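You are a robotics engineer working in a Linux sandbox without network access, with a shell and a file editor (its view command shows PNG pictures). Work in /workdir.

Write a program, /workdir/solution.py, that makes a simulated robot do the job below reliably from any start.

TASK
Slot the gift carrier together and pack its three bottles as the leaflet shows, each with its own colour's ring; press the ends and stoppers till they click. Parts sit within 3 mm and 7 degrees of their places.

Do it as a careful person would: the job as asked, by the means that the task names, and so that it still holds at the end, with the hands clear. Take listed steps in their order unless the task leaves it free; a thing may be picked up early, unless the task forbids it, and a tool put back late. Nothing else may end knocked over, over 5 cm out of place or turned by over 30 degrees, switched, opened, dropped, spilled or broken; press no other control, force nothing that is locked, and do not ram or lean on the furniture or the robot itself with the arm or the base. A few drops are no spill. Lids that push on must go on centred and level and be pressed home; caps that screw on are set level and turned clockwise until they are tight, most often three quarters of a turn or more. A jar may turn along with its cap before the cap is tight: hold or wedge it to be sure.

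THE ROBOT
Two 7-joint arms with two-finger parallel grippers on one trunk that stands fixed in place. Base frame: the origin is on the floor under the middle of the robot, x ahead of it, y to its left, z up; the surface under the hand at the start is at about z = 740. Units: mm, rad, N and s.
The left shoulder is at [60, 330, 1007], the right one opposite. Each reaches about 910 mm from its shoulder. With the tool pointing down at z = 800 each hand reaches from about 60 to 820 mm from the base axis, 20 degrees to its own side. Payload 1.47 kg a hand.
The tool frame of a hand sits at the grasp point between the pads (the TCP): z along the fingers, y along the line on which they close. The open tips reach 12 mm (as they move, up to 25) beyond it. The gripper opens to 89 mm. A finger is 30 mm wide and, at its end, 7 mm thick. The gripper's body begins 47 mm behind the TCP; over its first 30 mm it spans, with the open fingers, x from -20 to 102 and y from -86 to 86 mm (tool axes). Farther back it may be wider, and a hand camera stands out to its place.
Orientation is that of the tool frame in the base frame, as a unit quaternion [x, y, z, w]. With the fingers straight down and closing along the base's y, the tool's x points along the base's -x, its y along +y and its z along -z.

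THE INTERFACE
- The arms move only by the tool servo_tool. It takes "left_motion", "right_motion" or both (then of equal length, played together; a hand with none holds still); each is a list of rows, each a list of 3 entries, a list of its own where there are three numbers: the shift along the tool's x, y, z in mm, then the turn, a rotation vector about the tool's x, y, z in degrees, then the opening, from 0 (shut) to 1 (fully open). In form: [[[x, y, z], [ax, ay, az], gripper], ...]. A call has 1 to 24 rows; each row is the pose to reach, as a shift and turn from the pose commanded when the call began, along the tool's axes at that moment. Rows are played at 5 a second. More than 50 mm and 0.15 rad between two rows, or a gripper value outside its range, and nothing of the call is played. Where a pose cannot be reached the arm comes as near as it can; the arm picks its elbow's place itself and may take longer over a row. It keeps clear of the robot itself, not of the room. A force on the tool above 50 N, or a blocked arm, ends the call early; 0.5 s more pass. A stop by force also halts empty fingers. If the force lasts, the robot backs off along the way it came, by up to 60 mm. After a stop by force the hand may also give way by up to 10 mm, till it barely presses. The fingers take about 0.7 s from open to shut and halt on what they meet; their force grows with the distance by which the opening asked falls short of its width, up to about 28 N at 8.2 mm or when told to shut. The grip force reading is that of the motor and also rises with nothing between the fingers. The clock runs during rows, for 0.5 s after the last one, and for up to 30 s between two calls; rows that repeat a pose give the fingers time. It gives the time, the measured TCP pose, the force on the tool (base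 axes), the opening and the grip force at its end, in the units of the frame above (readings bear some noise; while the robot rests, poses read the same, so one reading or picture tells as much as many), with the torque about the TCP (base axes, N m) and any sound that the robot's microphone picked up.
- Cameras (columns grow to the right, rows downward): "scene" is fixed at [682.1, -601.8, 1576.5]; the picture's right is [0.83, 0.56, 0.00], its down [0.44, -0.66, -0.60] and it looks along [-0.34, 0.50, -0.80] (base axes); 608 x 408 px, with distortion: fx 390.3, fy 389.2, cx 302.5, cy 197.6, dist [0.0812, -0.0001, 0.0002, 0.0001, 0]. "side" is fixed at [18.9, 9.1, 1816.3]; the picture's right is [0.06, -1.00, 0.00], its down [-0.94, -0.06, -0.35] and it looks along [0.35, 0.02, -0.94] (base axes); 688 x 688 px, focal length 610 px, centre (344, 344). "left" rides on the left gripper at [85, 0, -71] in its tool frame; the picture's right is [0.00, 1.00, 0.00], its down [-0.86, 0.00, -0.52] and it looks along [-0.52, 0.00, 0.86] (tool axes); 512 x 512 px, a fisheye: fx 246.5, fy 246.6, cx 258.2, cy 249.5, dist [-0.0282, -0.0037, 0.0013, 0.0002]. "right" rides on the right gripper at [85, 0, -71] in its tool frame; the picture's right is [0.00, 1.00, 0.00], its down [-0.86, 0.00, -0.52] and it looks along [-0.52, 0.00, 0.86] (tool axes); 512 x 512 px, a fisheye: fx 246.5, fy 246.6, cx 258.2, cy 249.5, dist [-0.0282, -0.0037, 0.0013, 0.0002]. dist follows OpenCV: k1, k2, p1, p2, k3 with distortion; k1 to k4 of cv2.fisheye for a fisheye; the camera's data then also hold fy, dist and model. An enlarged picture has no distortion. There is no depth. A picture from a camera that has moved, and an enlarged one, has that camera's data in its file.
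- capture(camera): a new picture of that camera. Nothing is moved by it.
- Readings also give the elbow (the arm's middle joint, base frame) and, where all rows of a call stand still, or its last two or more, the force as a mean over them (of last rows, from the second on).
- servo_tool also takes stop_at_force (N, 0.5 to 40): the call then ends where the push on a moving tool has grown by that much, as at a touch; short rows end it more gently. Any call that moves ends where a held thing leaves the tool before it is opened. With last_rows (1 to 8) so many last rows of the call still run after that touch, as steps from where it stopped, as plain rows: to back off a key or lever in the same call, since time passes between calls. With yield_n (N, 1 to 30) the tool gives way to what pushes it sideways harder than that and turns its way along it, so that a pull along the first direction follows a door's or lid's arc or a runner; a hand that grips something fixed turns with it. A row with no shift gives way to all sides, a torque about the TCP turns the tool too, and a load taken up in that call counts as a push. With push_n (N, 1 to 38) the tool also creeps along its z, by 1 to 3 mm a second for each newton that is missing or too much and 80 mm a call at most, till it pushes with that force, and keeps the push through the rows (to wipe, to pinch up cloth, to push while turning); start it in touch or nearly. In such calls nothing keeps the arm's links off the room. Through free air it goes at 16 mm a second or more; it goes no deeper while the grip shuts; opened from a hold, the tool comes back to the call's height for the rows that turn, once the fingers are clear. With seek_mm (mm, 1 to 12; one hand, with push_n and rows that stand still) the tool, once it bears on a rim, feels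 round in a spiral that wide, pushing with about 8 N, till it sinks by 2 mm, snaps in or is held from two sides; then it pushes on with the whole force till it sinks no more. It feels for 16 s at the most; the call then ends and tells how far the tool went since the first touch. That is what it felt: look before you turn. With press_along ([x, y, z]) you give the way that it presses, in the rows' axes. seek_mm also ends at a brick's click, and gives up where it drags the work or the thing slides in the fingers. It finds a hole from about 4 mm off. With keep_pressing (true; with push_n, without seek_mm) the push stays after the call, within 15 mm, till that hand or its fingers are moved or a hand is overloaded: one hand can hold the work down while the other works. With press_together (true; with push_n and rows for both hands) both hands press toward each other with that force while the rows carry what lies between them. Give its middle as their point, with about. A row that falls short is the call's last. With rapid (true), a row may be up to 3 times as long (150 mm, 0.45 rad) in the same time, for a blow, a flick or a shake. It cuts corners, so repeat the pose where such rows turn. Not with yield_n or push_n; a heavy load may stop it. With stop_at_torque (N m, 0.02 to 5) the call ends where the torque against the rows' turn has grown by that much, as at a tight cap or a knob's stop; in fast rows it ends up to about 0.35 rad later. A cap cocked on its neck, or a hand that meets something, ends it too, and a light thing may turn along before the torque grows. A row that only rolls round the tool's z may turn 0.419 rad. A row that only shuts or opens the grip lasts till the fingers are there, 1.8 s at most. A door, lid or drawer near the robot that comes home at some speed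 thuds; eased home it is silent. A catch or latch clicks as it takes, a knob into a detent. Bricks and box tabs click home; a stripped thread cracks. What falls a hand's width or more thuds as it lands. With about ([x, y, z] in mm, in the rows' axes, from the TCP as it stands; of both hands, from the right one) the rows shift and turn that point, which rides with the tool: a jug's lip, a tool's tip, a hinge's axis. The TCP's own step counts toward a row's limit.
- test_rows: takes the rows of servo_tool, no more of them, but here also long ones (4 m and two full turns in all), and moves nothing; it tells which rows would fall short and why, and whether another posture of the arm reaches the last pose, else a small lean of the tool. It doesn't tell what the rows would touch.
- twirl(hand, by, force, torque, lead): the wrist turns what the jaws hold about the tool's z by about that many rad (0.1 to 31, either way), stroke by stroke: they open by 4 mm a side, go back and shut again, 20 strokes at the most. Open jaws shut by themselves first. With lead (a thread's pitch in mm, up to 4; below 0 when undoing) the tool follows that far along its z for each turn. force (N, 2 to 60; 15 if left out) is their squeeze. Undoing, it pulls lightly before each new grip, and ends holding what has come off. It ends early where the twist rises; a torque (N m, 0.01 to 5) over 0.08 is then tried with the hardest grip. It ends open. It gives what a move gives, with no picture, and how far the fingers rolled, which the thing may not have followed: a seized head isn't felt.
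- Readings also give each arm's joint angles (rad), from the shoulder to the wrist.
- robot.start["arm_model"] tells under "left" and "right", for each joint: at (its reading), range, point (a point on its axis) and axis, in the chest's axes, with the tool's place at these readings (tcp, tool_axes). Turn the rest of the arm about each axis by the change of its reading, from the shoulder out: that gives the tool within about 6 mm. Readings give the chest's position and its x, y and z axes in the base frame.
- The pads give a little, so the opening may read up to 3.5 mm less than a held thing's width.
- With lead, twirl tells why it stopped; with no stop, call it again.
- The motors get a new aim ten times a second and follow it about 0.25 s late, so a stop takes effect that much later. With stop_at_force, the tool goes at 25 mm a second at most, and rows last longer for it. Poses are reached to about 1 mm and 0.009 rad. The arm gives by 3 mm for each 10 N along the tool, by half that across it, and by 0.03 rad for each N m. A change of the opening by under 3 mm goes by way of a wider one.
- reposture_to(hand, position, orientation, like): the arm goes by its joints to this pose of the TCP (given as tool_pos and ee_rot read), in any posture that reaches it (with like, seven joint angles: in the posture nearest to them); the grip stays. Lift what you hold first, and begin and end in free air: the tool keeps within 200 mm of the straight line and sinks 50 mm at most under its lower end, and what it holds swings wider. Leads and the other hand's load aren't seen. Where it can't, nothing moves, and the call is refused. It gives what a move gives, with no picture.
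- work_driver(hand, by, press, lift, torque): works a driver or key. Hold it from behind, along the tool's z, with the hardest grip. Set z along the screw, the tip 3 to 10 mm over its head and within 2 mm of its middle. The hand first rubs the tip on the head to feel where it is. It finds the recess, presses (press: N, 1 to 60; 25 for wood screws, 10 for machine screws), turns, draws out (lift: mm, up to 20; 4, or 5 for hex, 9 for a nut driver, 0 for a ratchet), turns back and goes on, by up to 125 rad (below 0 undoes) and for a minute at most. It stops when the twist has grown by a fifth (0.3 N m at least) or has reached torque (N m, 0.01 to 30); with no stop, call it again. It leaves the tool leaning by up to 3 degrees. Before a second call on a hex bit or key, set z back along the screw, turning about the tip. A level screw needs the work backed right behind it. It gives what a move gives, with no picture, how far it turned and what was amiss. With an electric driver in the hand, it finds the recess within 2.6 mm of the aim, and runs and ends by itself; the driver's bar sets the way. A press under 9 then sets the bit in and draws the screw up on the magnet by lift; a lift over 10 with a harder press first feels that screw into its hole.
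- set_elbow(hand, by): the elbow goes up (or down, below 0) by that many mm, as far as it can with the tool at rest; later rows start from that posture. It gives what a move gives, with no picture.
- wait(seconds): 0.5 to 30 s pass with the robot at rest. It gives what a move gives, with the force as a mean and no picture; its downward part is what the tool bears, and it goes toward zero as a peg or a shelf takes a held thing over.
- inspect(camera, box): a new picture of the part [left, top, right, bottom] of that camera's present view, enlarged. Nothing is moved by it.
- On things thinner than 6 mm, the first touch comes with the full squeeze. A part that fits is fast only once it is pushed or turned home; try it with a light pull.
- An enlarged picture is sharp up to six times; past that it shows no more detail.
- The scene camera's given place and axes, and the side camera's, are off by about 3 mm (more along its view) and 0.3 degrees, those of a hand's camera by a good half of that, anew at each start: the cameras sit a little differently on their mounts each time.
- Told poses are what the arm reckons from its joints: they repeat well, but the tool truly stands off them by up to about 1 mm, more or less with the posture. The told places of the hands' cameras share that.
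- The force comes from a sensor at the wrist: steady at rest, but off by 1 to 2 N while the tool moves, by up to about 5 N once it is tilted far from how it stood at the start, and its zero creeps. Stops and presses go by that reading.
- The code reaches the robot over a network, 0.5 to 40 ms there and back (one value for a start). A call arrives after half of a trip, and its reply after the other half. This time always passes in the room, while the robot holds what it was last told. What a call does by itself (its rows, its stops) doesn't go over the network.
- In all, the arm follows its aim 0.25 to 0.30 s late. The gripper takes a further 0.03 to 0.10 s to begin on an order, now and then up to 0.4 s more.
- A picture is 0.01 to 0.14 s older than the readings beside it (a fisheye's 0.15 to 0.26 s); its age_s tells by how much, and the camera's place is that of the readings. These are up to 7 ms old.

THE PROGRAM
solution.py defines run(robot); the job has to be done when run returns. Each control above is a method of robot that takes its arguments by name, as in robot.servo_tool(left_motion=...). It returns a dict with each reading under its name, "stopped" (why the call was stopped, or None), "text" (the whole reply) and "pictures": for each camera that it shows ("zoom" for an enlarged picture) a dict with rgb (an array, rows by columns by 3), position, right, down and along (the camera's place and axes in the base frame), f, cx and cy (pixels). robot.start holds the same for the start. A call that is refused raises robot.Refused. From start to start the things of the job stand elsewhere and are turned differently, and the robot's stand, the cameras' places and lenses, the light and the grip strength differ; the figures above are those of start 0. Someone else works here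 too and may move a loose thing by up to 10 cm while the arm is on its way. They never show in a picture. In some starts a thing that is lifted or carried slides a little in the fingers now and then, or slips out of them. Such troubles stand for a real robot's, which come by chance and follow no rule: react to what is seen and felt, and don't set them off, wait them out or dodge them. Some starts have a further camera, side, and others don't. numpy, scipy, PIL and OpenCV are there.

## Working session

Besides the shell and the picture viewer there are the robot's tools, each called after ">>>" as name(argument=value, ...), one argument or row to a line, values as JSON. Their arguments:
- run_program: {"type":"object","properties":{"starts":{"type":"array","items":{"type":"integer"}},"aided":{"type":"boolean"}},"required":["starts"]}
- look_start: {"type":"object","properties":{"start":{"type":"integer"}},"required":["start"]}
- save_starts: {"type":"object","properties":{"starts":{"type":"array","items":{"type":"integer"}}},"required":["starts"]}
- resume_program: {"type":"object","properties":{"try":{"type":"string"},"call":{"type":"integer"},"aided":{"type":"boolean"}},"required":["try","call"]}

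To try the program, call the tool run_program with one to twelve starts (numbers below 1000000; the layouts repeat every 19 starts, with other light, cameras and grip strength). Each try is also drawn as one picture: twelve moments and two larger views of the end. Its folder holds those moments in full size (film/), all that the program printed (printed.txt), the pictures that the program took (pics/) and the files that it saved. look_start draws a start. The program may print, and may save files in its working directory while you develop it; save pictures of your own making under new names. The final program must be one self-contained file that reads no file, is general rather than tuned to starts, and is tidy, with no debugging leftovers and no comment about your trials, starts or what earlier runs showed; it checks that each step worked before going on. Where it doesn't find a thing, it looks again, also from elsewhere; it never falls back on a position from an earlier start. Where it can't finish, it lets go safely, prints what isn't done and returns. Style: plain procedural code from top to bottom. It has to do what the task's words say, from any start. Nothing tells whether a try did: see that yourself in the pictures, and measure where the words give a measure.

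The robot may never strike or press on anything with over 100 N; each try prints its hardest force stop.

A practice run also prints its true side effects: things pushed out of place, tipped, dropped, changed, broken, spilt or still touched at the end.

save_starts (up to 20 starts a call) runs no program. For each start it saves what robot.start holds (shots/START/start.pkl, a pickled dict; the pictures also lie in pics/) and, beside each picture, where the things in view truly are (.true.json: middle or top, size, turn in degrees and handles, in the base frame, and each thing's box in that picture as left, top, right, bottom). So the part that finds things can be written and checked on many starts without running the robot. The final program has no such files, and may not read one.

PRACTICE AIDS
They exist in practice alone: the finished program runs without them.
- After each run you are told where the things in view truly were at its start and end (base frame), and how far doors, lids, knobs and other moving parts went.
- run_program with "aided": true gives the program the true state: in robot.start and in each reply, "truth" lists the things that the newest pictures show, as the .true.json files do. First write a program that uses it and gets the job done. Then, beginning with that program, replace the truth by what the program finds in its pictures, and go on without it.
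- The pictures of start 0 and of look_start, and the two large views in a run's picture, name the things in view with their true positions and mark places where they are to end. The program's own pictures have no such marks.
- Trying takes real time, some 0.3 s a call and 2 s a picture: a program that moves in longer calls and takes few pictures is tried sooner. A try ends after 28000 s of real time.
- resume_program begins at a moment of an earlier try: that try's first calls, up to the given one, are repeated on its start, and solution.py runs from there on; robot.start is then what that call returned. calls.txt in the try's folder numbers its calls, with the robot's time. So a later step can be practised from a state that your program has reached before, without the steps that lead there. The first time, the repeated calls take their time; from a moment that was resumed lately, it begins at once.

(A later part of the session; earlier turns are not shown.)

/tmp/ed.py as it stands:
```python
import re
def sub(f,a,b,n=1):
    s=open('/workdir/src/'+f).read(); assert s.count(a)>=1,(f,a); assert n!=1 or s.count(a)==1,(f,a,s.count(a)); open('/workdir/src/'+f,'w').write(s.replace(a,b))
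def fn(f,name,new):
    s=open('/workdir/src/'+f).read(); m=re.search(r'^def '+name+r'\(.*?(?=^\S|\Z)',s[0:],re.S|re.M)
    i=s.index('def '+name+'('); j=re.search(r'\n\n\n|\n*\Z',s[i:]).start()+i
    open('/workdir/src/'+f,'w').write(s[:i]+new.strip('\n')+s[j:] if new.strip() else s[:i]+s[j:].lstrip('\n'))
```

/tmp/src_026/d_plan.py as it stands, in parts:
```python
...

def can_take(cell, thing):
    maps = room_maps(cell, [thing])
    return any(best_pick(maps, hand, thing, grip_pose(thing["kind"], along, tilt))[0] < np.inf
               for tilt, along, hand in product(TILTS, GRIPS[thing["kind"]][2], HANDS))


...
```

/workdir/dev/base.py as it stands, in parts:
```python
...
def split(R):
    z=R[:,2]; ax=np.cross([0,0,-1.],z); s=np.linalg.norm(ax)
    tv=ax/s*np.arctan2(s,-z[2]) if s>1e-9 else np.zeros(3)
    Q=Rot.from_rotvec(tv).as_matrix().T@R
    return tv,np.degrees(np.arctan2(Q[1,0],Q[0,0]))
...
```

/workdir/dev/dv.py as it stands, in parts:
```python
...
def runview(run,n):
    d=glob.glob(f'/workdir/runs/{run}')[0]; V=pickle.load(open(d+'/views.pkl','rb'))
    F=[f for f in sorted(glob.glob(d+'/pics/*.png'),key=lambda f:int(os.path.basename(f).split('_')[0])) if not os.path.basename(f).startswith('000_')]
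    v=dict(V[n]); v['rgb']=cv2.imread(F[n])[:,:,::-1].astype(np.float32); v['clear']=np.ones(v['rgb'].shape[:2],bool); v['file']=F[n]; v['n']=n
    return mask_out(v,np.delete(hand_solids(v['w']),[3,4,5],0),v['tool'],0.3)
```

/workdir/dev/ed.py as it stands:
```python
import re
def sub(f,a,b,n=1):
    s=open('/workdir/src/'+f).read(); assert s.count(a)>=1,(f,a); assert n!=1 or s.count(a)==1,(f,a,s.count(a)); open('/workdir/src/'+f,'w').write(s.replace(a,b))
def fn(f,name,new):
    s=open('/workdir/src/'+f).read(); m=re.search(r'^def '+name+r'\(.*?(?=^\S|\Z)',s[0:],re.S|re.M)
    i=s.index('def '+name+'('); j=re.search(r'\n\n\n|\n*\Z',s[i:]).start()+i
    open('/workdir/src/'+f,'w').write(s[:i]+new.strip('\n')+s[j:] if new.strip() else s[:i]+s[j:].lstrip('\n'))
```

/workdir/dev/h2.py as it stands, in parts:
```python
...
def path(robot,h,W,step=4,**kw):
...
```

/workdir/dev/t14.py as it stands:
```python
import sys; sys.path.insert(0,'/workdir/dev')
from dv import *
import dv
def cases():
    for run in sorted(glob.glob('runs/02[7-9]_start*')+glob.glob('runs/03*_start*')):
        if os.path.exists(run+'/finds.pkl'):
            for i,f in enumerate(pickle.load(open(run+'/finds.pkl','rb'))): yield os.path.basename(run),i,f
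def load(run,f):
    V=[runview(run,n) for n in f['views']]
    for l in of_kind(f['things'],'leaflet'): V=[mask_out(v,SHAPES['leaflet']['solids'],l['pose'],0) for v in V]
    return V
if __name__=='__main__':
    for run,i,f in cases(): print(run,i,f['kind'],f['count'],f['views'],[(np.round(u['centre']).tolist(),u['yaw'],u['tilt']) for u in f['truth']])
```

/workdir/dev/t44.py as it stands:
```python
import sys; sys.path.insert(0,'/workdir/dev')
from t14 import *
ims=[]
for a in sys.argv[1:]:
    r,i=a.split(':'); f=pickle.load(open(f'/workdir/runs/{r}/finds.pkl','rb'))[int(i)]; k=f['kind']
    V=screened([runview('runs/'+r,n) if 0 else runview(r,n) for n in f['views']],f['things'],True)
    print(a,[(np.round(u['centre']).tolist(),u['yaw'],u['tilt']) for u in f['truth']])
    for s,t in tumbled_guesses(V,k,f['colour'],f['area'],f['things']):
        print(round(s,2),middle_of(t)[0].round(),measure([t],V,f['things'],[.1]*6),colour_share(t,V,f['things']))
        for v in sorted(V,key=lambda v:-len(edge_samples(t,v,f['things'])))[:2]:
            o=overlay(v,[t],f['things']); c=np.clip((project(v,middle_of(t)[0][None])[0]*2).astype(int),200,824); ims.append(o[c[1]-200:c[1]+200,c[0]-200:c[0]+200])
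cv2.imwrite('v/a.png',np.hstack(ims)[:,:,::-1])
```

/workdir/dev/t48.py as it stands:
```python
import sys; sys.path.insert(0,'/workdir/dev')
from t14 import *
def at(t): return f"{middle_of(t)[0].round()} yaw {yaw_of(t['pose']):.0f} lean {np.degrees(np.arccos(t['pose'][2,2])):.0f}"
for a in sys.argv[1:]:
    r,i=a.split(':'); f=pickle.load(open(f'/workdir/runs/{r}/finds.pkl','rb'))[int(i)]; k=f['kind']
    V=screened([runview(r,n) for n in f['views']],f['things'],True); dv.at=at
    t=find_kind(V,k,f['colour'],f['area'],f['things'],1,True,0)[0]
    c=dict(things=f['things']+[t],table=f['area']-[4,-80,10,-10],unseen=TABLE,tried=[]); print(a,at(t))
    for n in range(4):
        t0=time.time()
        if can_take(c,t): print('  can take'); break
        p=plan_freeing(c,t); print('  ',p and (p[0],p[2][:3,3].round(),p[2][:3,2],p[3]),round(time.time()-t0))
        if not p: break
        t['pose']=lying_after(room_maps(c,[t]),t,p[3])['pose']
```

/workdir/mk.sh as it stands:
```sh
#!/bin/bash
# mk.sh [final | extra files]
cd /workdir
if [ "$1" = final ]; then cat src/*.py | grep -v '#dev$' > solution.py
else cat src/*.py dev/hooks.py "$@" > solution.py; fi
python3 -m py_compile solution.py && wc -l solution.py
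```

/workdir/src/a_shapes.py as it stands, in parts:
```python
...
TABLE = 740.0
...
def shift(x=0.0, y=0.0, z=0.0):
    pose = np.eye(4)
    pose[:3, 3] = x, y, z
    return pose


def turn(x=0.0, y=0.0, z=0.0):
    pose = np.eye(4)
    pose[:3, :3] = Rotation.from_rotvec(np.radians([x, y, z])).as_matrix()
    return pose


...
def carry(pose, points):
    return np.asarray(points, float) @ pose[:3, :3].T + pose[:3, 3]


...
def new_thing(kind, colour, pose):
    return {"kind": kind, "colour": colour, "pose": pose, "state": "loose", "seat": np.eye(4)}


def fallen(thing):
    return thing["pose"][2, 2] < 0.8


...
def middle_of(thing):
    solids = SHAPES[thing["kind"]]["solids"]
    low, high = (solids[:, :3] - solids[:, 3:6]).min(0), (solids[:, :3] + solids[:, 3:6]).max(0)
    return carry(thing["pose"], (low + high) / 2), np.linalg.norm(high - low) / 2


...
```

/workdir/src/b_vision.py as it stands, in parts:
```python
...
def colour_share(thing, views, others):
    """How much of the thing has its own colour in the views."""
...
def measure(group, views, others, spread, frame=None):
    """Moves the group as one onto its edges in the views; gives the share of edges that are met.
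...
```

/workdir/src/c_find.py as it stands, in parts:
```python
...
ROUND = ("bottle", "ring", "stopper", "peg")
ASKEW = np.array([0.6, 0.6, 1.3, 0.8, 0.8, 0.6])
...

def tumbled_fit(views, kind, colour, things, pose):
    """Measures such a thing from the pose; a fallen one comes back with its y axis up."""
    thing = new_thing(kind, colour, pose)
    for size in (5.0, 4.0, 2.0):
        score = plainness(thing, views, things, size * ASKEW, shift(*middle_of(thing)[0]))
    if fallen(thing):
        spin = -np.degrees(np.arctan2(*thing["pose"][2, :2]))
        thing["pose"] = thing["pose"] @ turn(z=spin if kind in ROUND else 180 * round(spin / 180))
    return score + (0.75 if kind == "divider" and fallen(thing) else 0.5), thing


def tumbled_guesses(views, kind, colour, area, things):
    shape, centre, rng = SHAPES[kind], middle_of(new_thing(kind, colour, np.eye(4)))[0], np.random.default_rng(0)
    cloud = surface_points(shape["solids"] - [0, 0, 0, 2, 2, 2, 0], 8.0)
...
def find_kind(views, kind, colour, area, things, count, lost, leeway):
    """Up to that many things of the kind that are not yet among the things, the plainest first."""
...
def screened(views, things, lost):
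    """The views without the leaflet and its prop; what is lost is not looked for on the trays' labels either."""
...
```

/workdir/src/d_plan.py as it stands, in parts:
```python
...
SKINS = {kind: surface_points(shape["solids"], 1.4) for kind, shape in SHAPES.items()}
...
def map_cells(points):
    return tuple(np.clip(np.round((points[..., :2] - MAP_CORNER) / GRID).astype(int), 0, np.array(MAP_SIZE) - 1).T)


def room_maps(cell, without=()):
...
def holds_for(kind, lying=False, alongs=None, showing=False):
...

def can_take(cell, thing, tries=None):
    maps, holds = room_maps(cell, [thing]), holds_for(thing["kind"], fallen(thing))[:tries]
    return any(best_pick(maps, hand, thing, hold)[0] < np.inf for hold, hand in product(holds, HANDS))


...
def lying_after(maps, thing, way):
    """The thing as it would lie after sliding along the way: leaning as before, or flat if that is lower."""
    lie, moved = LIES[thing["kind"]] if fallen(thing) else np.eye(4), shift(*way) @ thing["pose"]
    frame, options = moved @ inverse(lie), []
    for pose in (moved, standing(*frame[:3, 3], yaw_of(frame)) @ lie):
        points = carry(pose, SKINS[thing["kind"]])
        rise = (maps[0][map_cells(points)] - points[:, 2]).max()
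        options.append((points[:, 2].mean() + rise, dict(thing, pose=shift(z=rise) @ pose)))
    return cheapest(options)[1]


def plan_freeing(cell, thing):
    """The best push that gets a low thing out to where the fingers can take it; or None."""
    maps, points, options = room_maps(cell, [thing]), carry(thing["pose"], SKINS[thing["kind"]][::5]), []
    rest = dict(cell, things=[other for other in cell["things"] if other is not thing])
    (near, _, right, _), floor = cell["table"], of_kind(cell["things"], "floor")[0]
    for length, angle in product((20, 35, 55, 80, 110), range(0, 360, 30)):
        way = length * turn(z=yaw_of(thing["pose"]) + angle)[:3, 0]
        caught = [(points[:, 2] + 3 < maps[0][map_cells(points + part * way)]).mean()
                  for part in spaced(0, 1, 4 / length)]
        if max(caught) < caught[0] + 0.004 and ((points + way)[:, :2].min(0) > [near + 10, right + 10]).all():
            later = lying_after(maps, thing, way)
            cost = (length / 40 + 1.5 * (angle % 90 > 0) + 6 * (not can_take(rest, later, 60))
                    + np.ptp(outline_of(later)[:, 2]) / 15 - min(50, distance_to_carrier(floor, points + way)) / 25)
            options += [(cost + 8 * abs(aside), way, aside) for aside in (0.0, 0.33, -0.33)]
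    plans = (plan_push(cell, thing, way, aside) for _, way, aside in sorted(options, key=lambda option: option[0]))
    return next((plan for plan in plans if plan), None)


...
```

```bash
cd /workdir && for s in 3 25 11; do echo "== $s"; grep -E "^(STEP|DROPPED|FOUND|ASIDE|PUSH|SNAG|TURN|NO ROUTE)" runs/041_start$s/log.txt | cut -c1-200 | uniq | head -n 26; done
```

```text
== 3
ASIDE bar (575.3,163.8,755.7,80.5) [ 544.47 -410.24  740.  ] right tilt 0 at [-90.   0.   2.] turn 0 open 32.0 drop 0.0 cost 6.7
STEP light end [94.5  0. ] left tilt 0 at [  0.   0. 174.] turn 0 open 17.0 drop 0.0 cost 8.2 321
STEP light end [-94.5   0. ] left tilt 0 at [  0.   0. 174.] turn 0 open 25.0 drop 0.0 cost 5.5 378
STEP light side [ 0. 31.] left tilt 0 at [-23.   0.  24.] turn 0 open 22.0 drop 0.0 cost 5.8 432
DROPPED side 20 [ 551.  207. 1028.]
FOUND side ['(570.9,209.9,741.3,-9.1,L25.3)err [0.2 0.3 0.9] tilt 26'] truth [([480.0, 369.0, 771.0], -92.0, 0), ([569.0, 199.0, 763.0], 171.0, 26)]
PUSH side (570.9,209.9,741.3,-9.1,L25.3) [-19.75   3.16   0.  ] left [700.07 175.57 807.46] [-0.07 -0.45 -0.89]
FOUND side ['(566.5,230.4,743.2,1.0,L68.4)err [-0.  -0.8  0.4] tilt 68'] truth [([480.0, 369.0, 771.0], -92.0, 0), ([567.0, 208.0, 752.0], -179.0, 68)]
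PUSH side (566.5,230.4,743.2,1.0,L68.4) [20.    0.35  0.  ] left [432.47 204.85 776.  ] [ 0.  0. -1.]
FOUND ring ['(731.5,138.6,740.0)err [0.5 0.6 0. ]'] truth [([500.0, -278.0, 752.0], -53.0, 0), ([731.0, 138.0, 746.0], 27.0, 0), ([595.0, -209.0, 752.0], -84.0, 0)]
FOUND side ['(588.2,234.3,743.1,-1.1,L69.5)err [-0.2 -0.1  0.9] tilt 70'] truth [([480.0, 369.0, 771.0], -92.0, 0), ([588.0, 211.0, 751.0], 179.0, 70)]
PUSH side (588.2,234.3,743.1,-1.1,L69.5) [20.   -0.39 -0.  ] left [453.3  213.51 775.11] [ 0.  0. -1.]
FOUND side ['(609.3,235.8,743.2,-1.5,L72.8)err [ 0.6 -0.  -0.5] tilt 70'] truth [([480.0, 369.0, 771.0], -92.0, 0), ([608.0, 212.0, 751.0], 178.0, 70)]
PUSH side (609.3,235.8,743.2,-1.5,L72.8) [19.99 -0.53 -0.  ] left [474.19 215.56 774.82] [ 0.  0. -1.]
FOUND side ['(630.1,235.4,743.1,-1.5,L72.6)err [ 0.5  0.5 -0.4] tilt 70'] truth [([480.0, 369.0, 771.0], -92.0, 0), ([629.0, 211.0, 751.0], 178.0, 70)]
PUSH side (630.1,235.4,743.1,-1.5,L72.6) [19.99 -0.53 -0.  ] left [495.04 215.13 772.68] [ 0.  0. -1.]
FOUND side ['(650.1,233.5,742.8,-1.5,L70.3)err [ 0.5 -1.   0.3] tilt 70'] truth [([480.0, 369.0, 771.0], -92.0, 0), ([649.0, 211.0, 751.0], 178.0, 70)]
PUSH side (650.1,233.5,742.8,-1.5,L70.3) [19.99 -0.54 -0.  ] left [515.02 213.6  773.96] [ 0.  0. -1.]
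FOUND side ['(669.9,234.3,743.4,-1.8,L72.4)err [ 0.2  0.5 -0. ] tilt 70'] truth [([480.0, 369.0, 771.0], -92.0, 0), ([669.0, 210.0, 751.0], 178.0, 70)]
PUSH side (669.9,234.3,743.4,-1.8,L72.4) [19.99 -0.63 -0.  ] left [536.32 217.38 777.86] [-0.02 -0.62 -0.79]
FOUND side ['(683.4,234.5,743.4,-1.8,L73.3)err [-0.3  0.6 -0.4] tilt 70'] truth [([480.0, 369.0, 771.0], -92.0, 0), ([683.0, 210.0, 751.0], 178.0, 70)]
PUSH side (683.4,234.5,743.4,-1.8,L73.3) [19.99 -0.64 -0.  ] left [551.47 216.67 777.24] [-0.45 -0.42 -0.79]
FOUND side ['(696.4,233.3,743.0,-1.9,L90.0)err [0.6 0.3 0. ] tilt 90'] truth [([480.0, 369.0, 771.0], -92.0, 0), ([695.0, 208.0, 743.0], 178.0, 90)]
STEP light side [ 0. 31.] left tilt 0 at [-23.   0.  24.] turn 0 open 22.0 drop 0.0 cost 5.6 938
== 25
STEP light end [94.5  0. ] left tilt 0 at [  0.   0. 174.] turn 0 open 17.0 drop 0.0 cost 8.1 272
STEP light end [-94.5   0. ] left tilt 27 at [  0.   0. 174.] turn 0 open 25.0 drop 0.0 cost 9.8 349
STEP light side [ 0. 31.] left tilt 0 at [-23.   0.  24.] turn 180 open 22.0 drop 0.0 cost 6.7 405
DROPPED side 6 [535. 181. 962.]
FOUND side ['(526.8,201.3,760.6,96.5,L82.0)err [ 0.4  0.2 -1.9] tilt 80'] truth [([477.0, 195.0, 771.0], -90.0, 0), ([551.0, 204.0, 766.0], -83.0, 80)]
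STEP light side [ 0. 31.] left tilt 0 at [-23.   0.  24.] turn 180 open 22.0 drop 0.0 cost 6.4 483
STEP light side [  0. -31.] right tilt 0 at [-23.   0.  24.] turn 180 open 22.0 drop 0.0 cost 13.2 HELPER left tilt 0 at [-60.  -2.  25.] turn 0 open 66.0 drop None cost 5.6 shown [470.  70. 945.] 534
STEP dark divider [31.25  0.  ] left tilt 0 at [ 0.  0. 24.] turn 0 open 22.0 drop 0.0 cost 6.5 629
DROPPED divider 10 [ 576.   30. 1030.]
FOUND divider ['(593.1,27.4,775.9,-83.8,L83.9)err [-18.7  -8.9  12.7] tilt 45'] truth [([586.0, 37.0, 766.0], -97.0, 45), ([675.0, 152.0, 772.0], -90.0, 0)]
ASIDE divider (593.1,27.4,775.9,-83.8,L83.9) [483.84 358.32 743.  ] left tilt 0 at [ 0. -2. 26.] turn 0 open 68.0 drop 0.0 cost 5.3
FOUND divider ['(543.2,25.2,780.7,100.6,L97.2)err [-17.  -10.7  11.5] tilt 45'] truth [([586.0, 37.0, 766.0], -97.0, 45), ([675.0, 152.0, 772.0], -90.0, 0)]
ASIDE divider (543.2,25.2,780.7,100.6,L97.2) [483.84 358.32 743.  ] left tilt 0 at [ 0. -2. 26.] turn 0 open 68.0 drop 0.0 cost 5.0
FOUND divider ['(591.7,65.5,746.1,-0.2,L89.2)err [-1.4  0.5 -5.6] tilt 84'] truth [([593.0, 39.0, 752.0], -141.0, 84), ([675.0, 153.0, 772.0], -90.0, 0)]
STEP dark divider [31.25  0.  ] left tilt 0 at [ 0.  0. 24.] turn 0 open 22.0 drop 0.0 cost 6.5 857
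== 11
STEP light end [94.5  0. ] left tilt 0 at [  0.   0. 174.] turn 0 open 17.0 drop 0.0 cost 7.4 262
STEP light end [-94.5   0. ] left tilt 0 at [  0.   0. 174.] turn 0 open 25.0 drop 0.0 cost 4.1 334
STEP light side [ 0. 31.] left tilt 0 at [-23.   0.  24.] turn 0 open 22.0 drop 0.0 cost 6.0 390
DROPPED side 9 [381. 291. 963.]
FOUND side ['(391.0,313.1,766.7,-103.9,L97.8)err [ 0.  -0.8  0.3] tilt 100'] truth [([321.0, 348.0, 771.0], -92.0, 3), ([367.0, 320.0, 763.0], -104.0, 100)]
STEP light side [ 0. 31.] left tilt 0 at [-23.   0.  24.] turn 0 open 22.0 drop 0.0 cost 6.2 468
STEP light side [  0. -31.] right tilt 0 at [-23.   0.  24.] turn 180 open 22.0 drop 0.0 cost 15.4 HELPER left tilt 0 at [-60.  -0.  25.] turn 0 open 66.0 drop None cost 8.0 shown [ 470.    0. 1041.] 
STEP dark divider [31.25  0.  ] left tilt 0 at [ 0.  0. 24.] turn 0 open 22.0 drop 0.0 cost 4.6 625
DROPPED divider 9 [505. 201. 979.]
FOUND divider ['(522.3,227.0,761.8,-2.0,L111.3)err [-0.6 -0.3  0.3] tilt 109'] truth [([522.0, 203.0, 752.0], 88.0, 109), ([517.0, 298.0, 772.0], -92.0, 0)]
SNAG divider (522.3,227.0,761.8,-2.0,L111.3)
STEP dark divider [31.25  0.  ] left tilt 0 at [ 0.  0. 24.] turn 0 open 22.0 drop 0.0 cost 4.4 694
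ASIDE divider (522.3,227.0,761.8,-2.0,L111.3) [ 448.2  -270.99  749.  ] left tilt 0 at [36. -0. 26.] turn 0 open 68.0 drop 0.0 cost 14.1
FOUND divider ['(520.5,232.3,765.2,0.6,L114.3)err [-1.   0.6  0.4] tilt 113'] truth [([522.0, 208.0, 754.0], 88.0, 113), ([444.0, 95.0, 800.0], -90.0, 0)]
SNAG divider (520.5,232.3,765.2,0.6,L114.3)
ASIDE divider (520.5,232.3,765.2,0.6,L114.3) [ 448.2  -270.99  749.  ] left tilt 0 at [36. -0. 26.] turn 0 open 68.0 drop 0.0 cost 13.4
STEP dark divider [-31.25   0.  ] left tilt 14 at [ 0.  0. 24.] turn 0 open 22.0 drop 0.0 cost 22.6 HELPER right tilt 0 at [36. -0. 26.] turn 0 open 60.0 drop None cost 9.3 shown [ 390.  -70. 1015.] 8
DROPPED divider 14 [ 439.   12. 1027.]
FOUND divider [] truth [([443.0, 43.0, 759.0], -94.0, 90), ([444.0, 95.0, 800.0], -90.0, 0)]
FOUND divider ['(936.4,286.4,778.3,-25.4,L78.3)err [489.6 166.1 -16.4]'] truth [([443.0, 43.0, 759.0], -94.0, 90), ([444.0, 95.0, 800.0], -90.0, 0)]
SNAG divider (936.4,286.4,778.3,-25.4,L78.3)
```

```bash
cd /workdir && python3 dev/t44.py 041_start3:1 041_start3:6; cat > dev/t49.py <<'EOF'
import sys; sys.path.insert(0,'/workdir/dev')
from t14 import *
from collections import Counter
for a in sys.argv[1:]:
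    r,i=a.split(':'); f=pickle.load(open(f'/workdir/runs/{r}/finds.pkl','rb'))[int(i)]; k=f['kind']
    V=screened([runview(r,n) for n in f['views']],f['things'],True); dv.at=lambda t:''
    t=find_kind(V,k,f['colour'],f['area'],f['things'],1,True,0)[0]
    c=dict(things=f['things']+[t],table=f['area']-[4,-80,10,-10],unseen=TABLE,tried=[]); print(a,can_take(c,t))
    for o in c['things']:
        if o is not t and np.linalg.norm(middle_of(o)[0][:2]-middle_of(t)[0][:2])<260:
            print('   without',o['kind'],middle_of(o)[0].round(),can_take(dict(c,things=[x for x in c['things'] if x is not o]),t))
    B=[o for o in c['things'] if o['kind']=='floor' or o['state']=='set']
    print('   without carrier',can_take(dict(c,things=[x for x in c['things'] if not any(x is b for b in B)]),t))
EOF
python3 dev/t49.py 041_start3:1 041_start3:6 041_start3:9 041_start7:2 041_start25:3
```

```text
041_start3:1 [([480.0, 369.0, 771.0], -92.0, 0), ([567.0, 208.0, 752.0], -179.0, 68)]
2.64 [567. 207. 751.] 0.7374631929866595 0.6636315584182739
041_start3:6 [([480.0, 369.0, 771.0], -92.0, 0), ([649.0, 211.0, 751.0], 178.0, 70)]
2.68 [649. 210. 750.] 0.7786136477390118 0.6105395555496216
041_start3:1 False
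   without parts tray [601. 366. 763.] True
   without end [587. -19. 852.] False
   without end [593. 170. 852.] False
   without divider [678. 368. 772.] False
   without divider [677. 322. 771.] False
   without side [480. 370. 771.] False
   without floor [590.  76. 748.] False
   without bottle [706.   4. 816.] False
   without bottle [696.  82. 816.] False
   without ring [726. 168. 745.] False
   without stopper [474.  68. 752.] False
   without peg [485. 163. 757.] False
   without carrier False
041_start3:6 False
   without parts tray [601. 366. 763.] True
   without end [588. -20. 852.] False
   without end [611. 167. 852.] False
   without divider [678. 368. 771.] False
   without divider [677. 322. 771.] False
   without side [480. 370. 771.] False
   without floor [600.  74. 748.] False
   without bottle [706.   4. 816.] False
   without bottle [697.  81. 815.] False
   without stopper [474.  68. 752.] False
   without peg [868. 333. 757.] False
   without peg [484. 164. 756.] False
   without ring [732. 137. 743.] False
   without carrier False
041_start3:9 False
   without leaflet [878.  59. 873.] False
   without parts tray [601. 366. 763.] True
   without end [589. -22. 852.] False
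   without end [614. 165. 852.] True
   without divider [678. 369. 771.] False
   without divider [677. 323. 771.] False
   without floor [602.  71. 748.] False
   without bottle [706.   4. 816.] False
   without bottle [697.  82. 815.] False
   without peg [868. 333. 757.] False
   without peg [484. 164. 756.] False
   without ring [732. 139. 743.] False
   without carrier True
041_start7:2 False
   without leaflet [883.  68. 874.] False
   without parts tray [592. 302. 763.] True
   without end [570. -78. 852.] False
   without end [571. 111. 852.] False
   without divider [571.  48. 799.] False
   without side [540.  17. 788.] False
   without floor [571.  16. 748.] False
   without peg [719.   7. 758.] False
   without bar [458.  20. 746.] False
   without side [602.  16. 788.] False
   without carrier False
041_start25:3 False
   without parts tray [597. 195. 763.] False
   without end [ 595. -194.  852.] False
   without end [596.  -5. 852.] False
   without divider [673. 154. 769.] False
   without side [564. -99. 789.] False
   without floor [595. -99. 748.] False
   without peg [439. -83. 756.] False
   without peg [ 716. -129.  757.] False
   without bar [514. -51. 746.] False
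   without side [626. -99. 788.] False
   without carrier False
```

View /workdir/v/a.png

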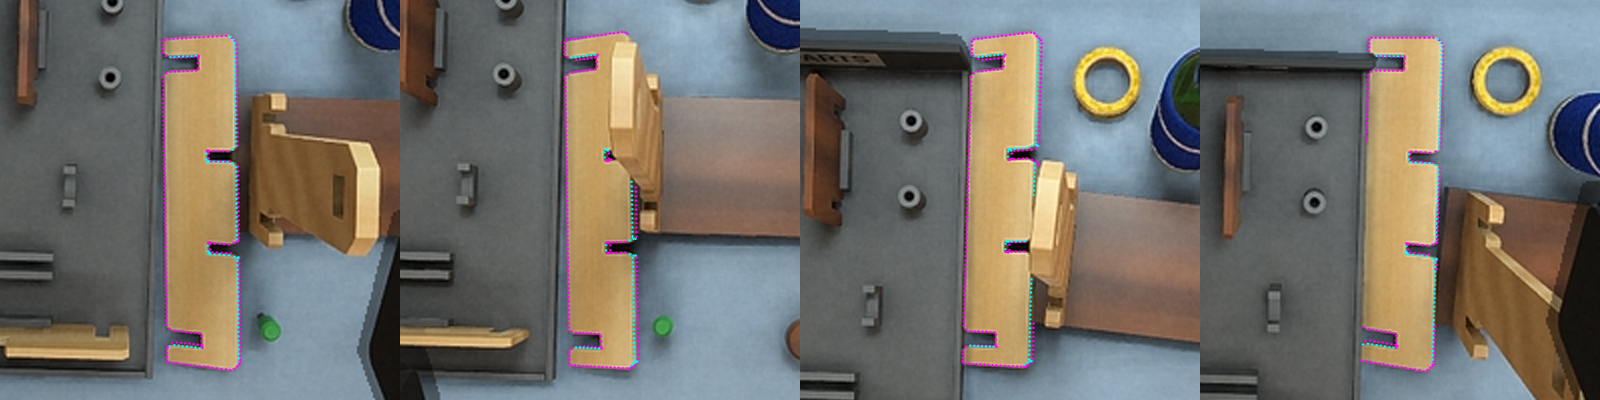

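```bash
cd /workdir && python3 - <<'EOF'
import sys; sys.path.insert(0,'dev')
from ed import *
sub('d_plan.py','''def can_take(cell, thing, tries=None):
    maps, holds = room_maps(cell, [thing]), holds_for(thing["kind"], fallen(thing))[:tries]
''','''def can_take(cell, thing):
    maps, holds = room_maps(cell, [thing]), holds_for(thing["kind"], fallen(thing))
''')
sub('d_plan.py','''            cost = (length / 40 + 1.5 * (angle % 90 > 0) + 6 * (not can_take(rest, later, 60))
''','''            cost = ((length / 40 if can_take(rest, later) else 9 - length / 80) + 1.5 * (angle % 90 > 0)
''')
sub('d_plan.py','product((20, 35, 55, 80, 110), range(0, 360, 30))','product((20, 35, 55, 80, 110, 150), range(0, 360, 30))')
EOF
python3 dev/t48.py 041_start3:1 041_start3:2 041_start3:6  041_start7:2 041_start19:9; python3 dev/t44.py 041_start25:1 041_start25:2
```

```text
041_start3:1 [567. 207. 752.] yaw 1 lean 68
   ('left', array([432., 205., 776.]), array([ 0.,  0., -1.]), array([20.  ,  0.35,  0.  ])) 2
  can take
041_start3:2 [732. 139. 746.] yaw 0 lean 0
  can take
041_start3:6 [649. 210. 751.] yaw -2 lean 70
   ('left', array([515., 214., 774.]), array([ 0.,  0., -1.]), array([19.99, -0.54, -0.  ])) 2
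  can take
041_start7:2 [665. 141. 745.] yaw -4 lean 93
   None 16
041_start19:9 [474. 365. 757.] yaw -180 lean 93
   ('left', array([499., 317., 783.]), array([ 0.,  0., -1.]), array([-17.36,   9.93,   0.  ])) 5
  can take
041_start25:1 [([586.0, 37.0, 766.0], -97.0, 45), ([675.0, 152.0, 772.0], -90.0, 0)]
2.49 [567.  28. 776.] 0.3844658141987689 0.9304843544960022
041_start25:2 [([586.0, 37.0, 766.0], -97.0, 45), ([675.0, 152.0, 772.0], -90.0, 0)]
2.53 [569.  26. 774.] 0.4228207308844399 0.8742219805717468
```

View /workdir/v/a.png

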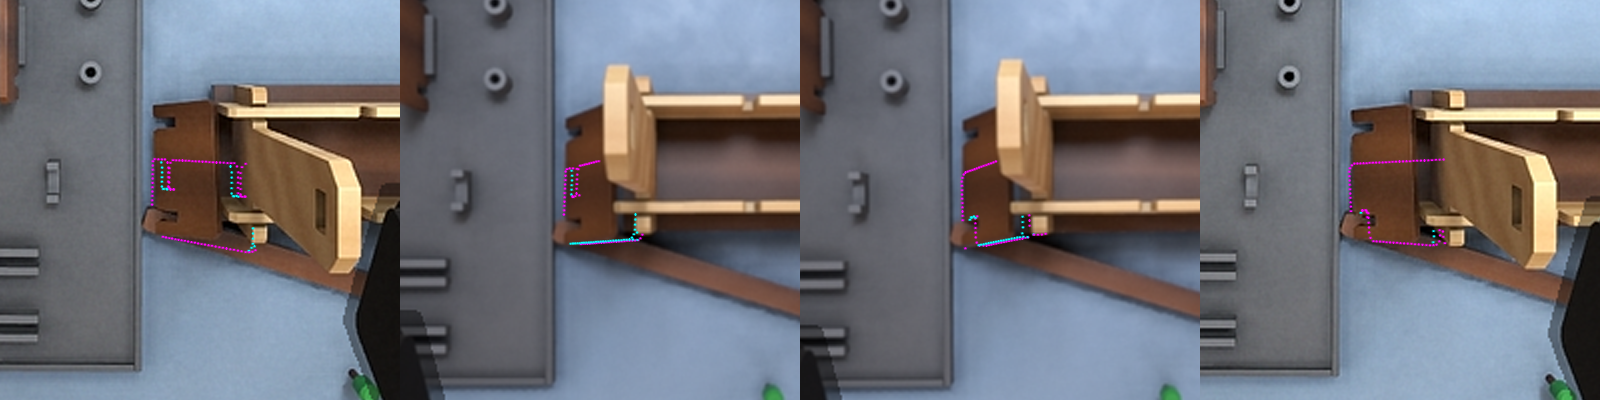

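```bash
cd /workdir && python3 - <<'EOF'
import sys; sys.path.insert(0,'dev')
from ed import *
fn('c_find.py','tumbled_fit','''
def tumbled_fit(views, kind, colour, things, pose):
    """Measures such a thing from the pose; a fallen one comes back with its y axis up."""
    thing = new_thing(kind, colour, pose)
    for size in (5.0, 4.0, 2.0):
        met = measure([thing], views, things, size * ASKEW, shift(*middle_of(thing)[0]))
    share = colour_share(thing, views, things)
    if fallen(thing):
        spin = -np.degrees(np.arctan2(*thing["pose"][2, :2]))
        thing["pose"] = thing["pose"] @ turn(z=spin if kind in ROUND else 180 * round(spin / 180))
    glare = 0.3 * (kind == "divider" and fallen(thing) and met > 0.55 > share)
    return 2 * met + share + glare + 0.5, thing
''')
sub('d_plan.py','''        points = carry(pose, SKINS[thing["kind"]])
        rise = (maps[0][map_cells(points)] - points[:, 2]).max()
''','''        points = carry(pose, SKINS[thing["kind"]])
        rise = (maps[0][map_cells(0.87 * points + 0.13 * points.mean(0))] - points[:, 2]).max()
''')
EOF
python3 dev/t48.py 041_start3:1 041_start3:3 041_start3:6  041_start19:9;  python3 dev/t43.py d divider | cut -c1-150
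```

```text
041_start3:1 [567. 207. 752.] yaw 1 lean 68
   ('left', array([432., 205., 776.]), array([ 0.,  0., -1.]), array([34.99,  0.61,  0.  ])) 3
   ('left', array([728., 203., 778.]), array([ 0.  , -0.24, -0.97]), array([-54.99,  -0.96,   0.  ])) 3
   ('left', array([412., 205., 776.]), array([ 0.,  0., -1.]), array([54.99,  0.96,  0.  ])) 3
   ('left', array([728., 203., 778.]), array([ 0.  , -0.24, -0.97]), array([-54.99,  -0.96,   0.  ])) 3
041_start3:3 [588. 211. 752.] yaw -1 lean 70
   ('left', array([462., 211., 786.]), array([-0.01, -0.45, -0.89]), array([109.98,  -2.12,  -0.  ])) 7
  can take
041_start3:6 [649. 210. 751.] yaw -2 lean 70
   ('left', array([778., 207., 783.]), array([ 0.24, -0.01, -0.97]), array([-54.98,   1.48,   0.  ])) 4
   ('left', array([461., 212., 778.]), array([-0.01, -0.45, -0.89]), array([79.97, -2.15, -0.  ])) 8
   ('left', array([544., 227., 776.]), array([-0.24, -0.39, -0.89]), array([ 17.05, -10.46,   0.  ])) 5
  can take
041_start19:9 [474. 365. 757.] yaw -180 lean 93
   ('left', array([499., 317., 783.]), array([ 0.,  0., -1.]), array([-17.36,   9.93,   0.  ])) 6
  can take
73 ok 53
('040_start1', 7) divider [] (2, [[550.0, 267.0, 754.0], [610.0, 252.0, 753.0]], ['2.87', '2.75', '2.74'])
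('040_start1', 17) divider [(267.5, [472.0, 4.0, 766.0])] (2, [[363.0, 250.0, 743.0]], ['2.52', '2.46', '2.39'])
('040_start1', 19) divider [(236.5, [467.0, 25.0, 770.0])] (2, [[521.0, 254.0, 750.0], [363.0, 250.0, 743.0]], ['2.87', '2.75', '2.58'])
('040_start1', 20) divider [(183.4, [432.0, 82.0, 766.0])] (2, [[521.0, 254.0, 750.0], [363.0, 250.0, 743.0]], ['2.83', '2.66', '2.46'])
('040_start11', 6) divider [] (2, [[444.0, 45.0, 759.0]], ['2.97', '2.52', '2.30'])
('040_start11', 7) divider [] (2, [[444.0, 45.0, 759.0]], ['1.65', '1.51', '1.50'])
('040_start11', 8) divider [] (6, [[444.0, 45.0, 759.0]], ['2.99', '2.87', '2.65'])
('040_start11', 9) divider [] (11, [[444.0, 45.0, 759.0]], ['2.88', '2.64', '2.63'])
('040_start2', 1) divider [] (2, [[528.0, 65.0, 759.0]], ['3.13', '3.01', '2.73'])
('040_start2', 2) divider [] (2, [[528.0, 65.0, 759.0]], ['1.49', '1.44', '1.43'])
('040_start2', 3) divider [] (6, [[528.0, 65.0, 759.0]], ['2.85', '2.29', '2.28'])
('040_start23', 14) divider [] (2, [[429.0, 27.0, 822.0]], ['3.08', '2.78', '2.27F'])
('040_start23', 15) divider [] (2, [[429.0, 27.0, 822.0]], ['1.56', '1.55', '1.53'])
('040_start23', 16) divider [] (6, [[429.0, 27.0, 822.0]], ['3.35', '2.44', '2.41'])
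('040_start23', 17) divider [] (11, [[429.0, 27.0, 822.0]], ['1.33', '1.23', '1.23'])
('041_start11', 3) divider [] (2, [[443.0, 43.0, 759.0]], ['3.21', '2.43', '2.09'])
('041_start11', 4) divider [] (6, [[443.0, 43.0, 759.0]], ['2.63', '2.55', '1.98'])
('041_start11', 5) divider [] (11, [[443.0, 43.0, 759.0]], ['2.57', '2.07', '1.71'])
('041_start25', 1) divider [] (2, [[586.0, 37.0, 766.0]], ['2.98', '2.24F', '2.11'])
('041_start25', 2) divider [] (2, [[586.0, 37.0, 766.0]], ['3.55', '2.41', '2.28F'])
```

```bash
cd /workdir && ./mk.sh && python3 dev/lint.py; cp -r src dev/keep/src_042
```

```text
2441 solution.py
unused top ['NCALL']
move unused set() missing {'rest', 'stride'} shadows set()
run unused set() missing {'traceback'} shadows set()
```

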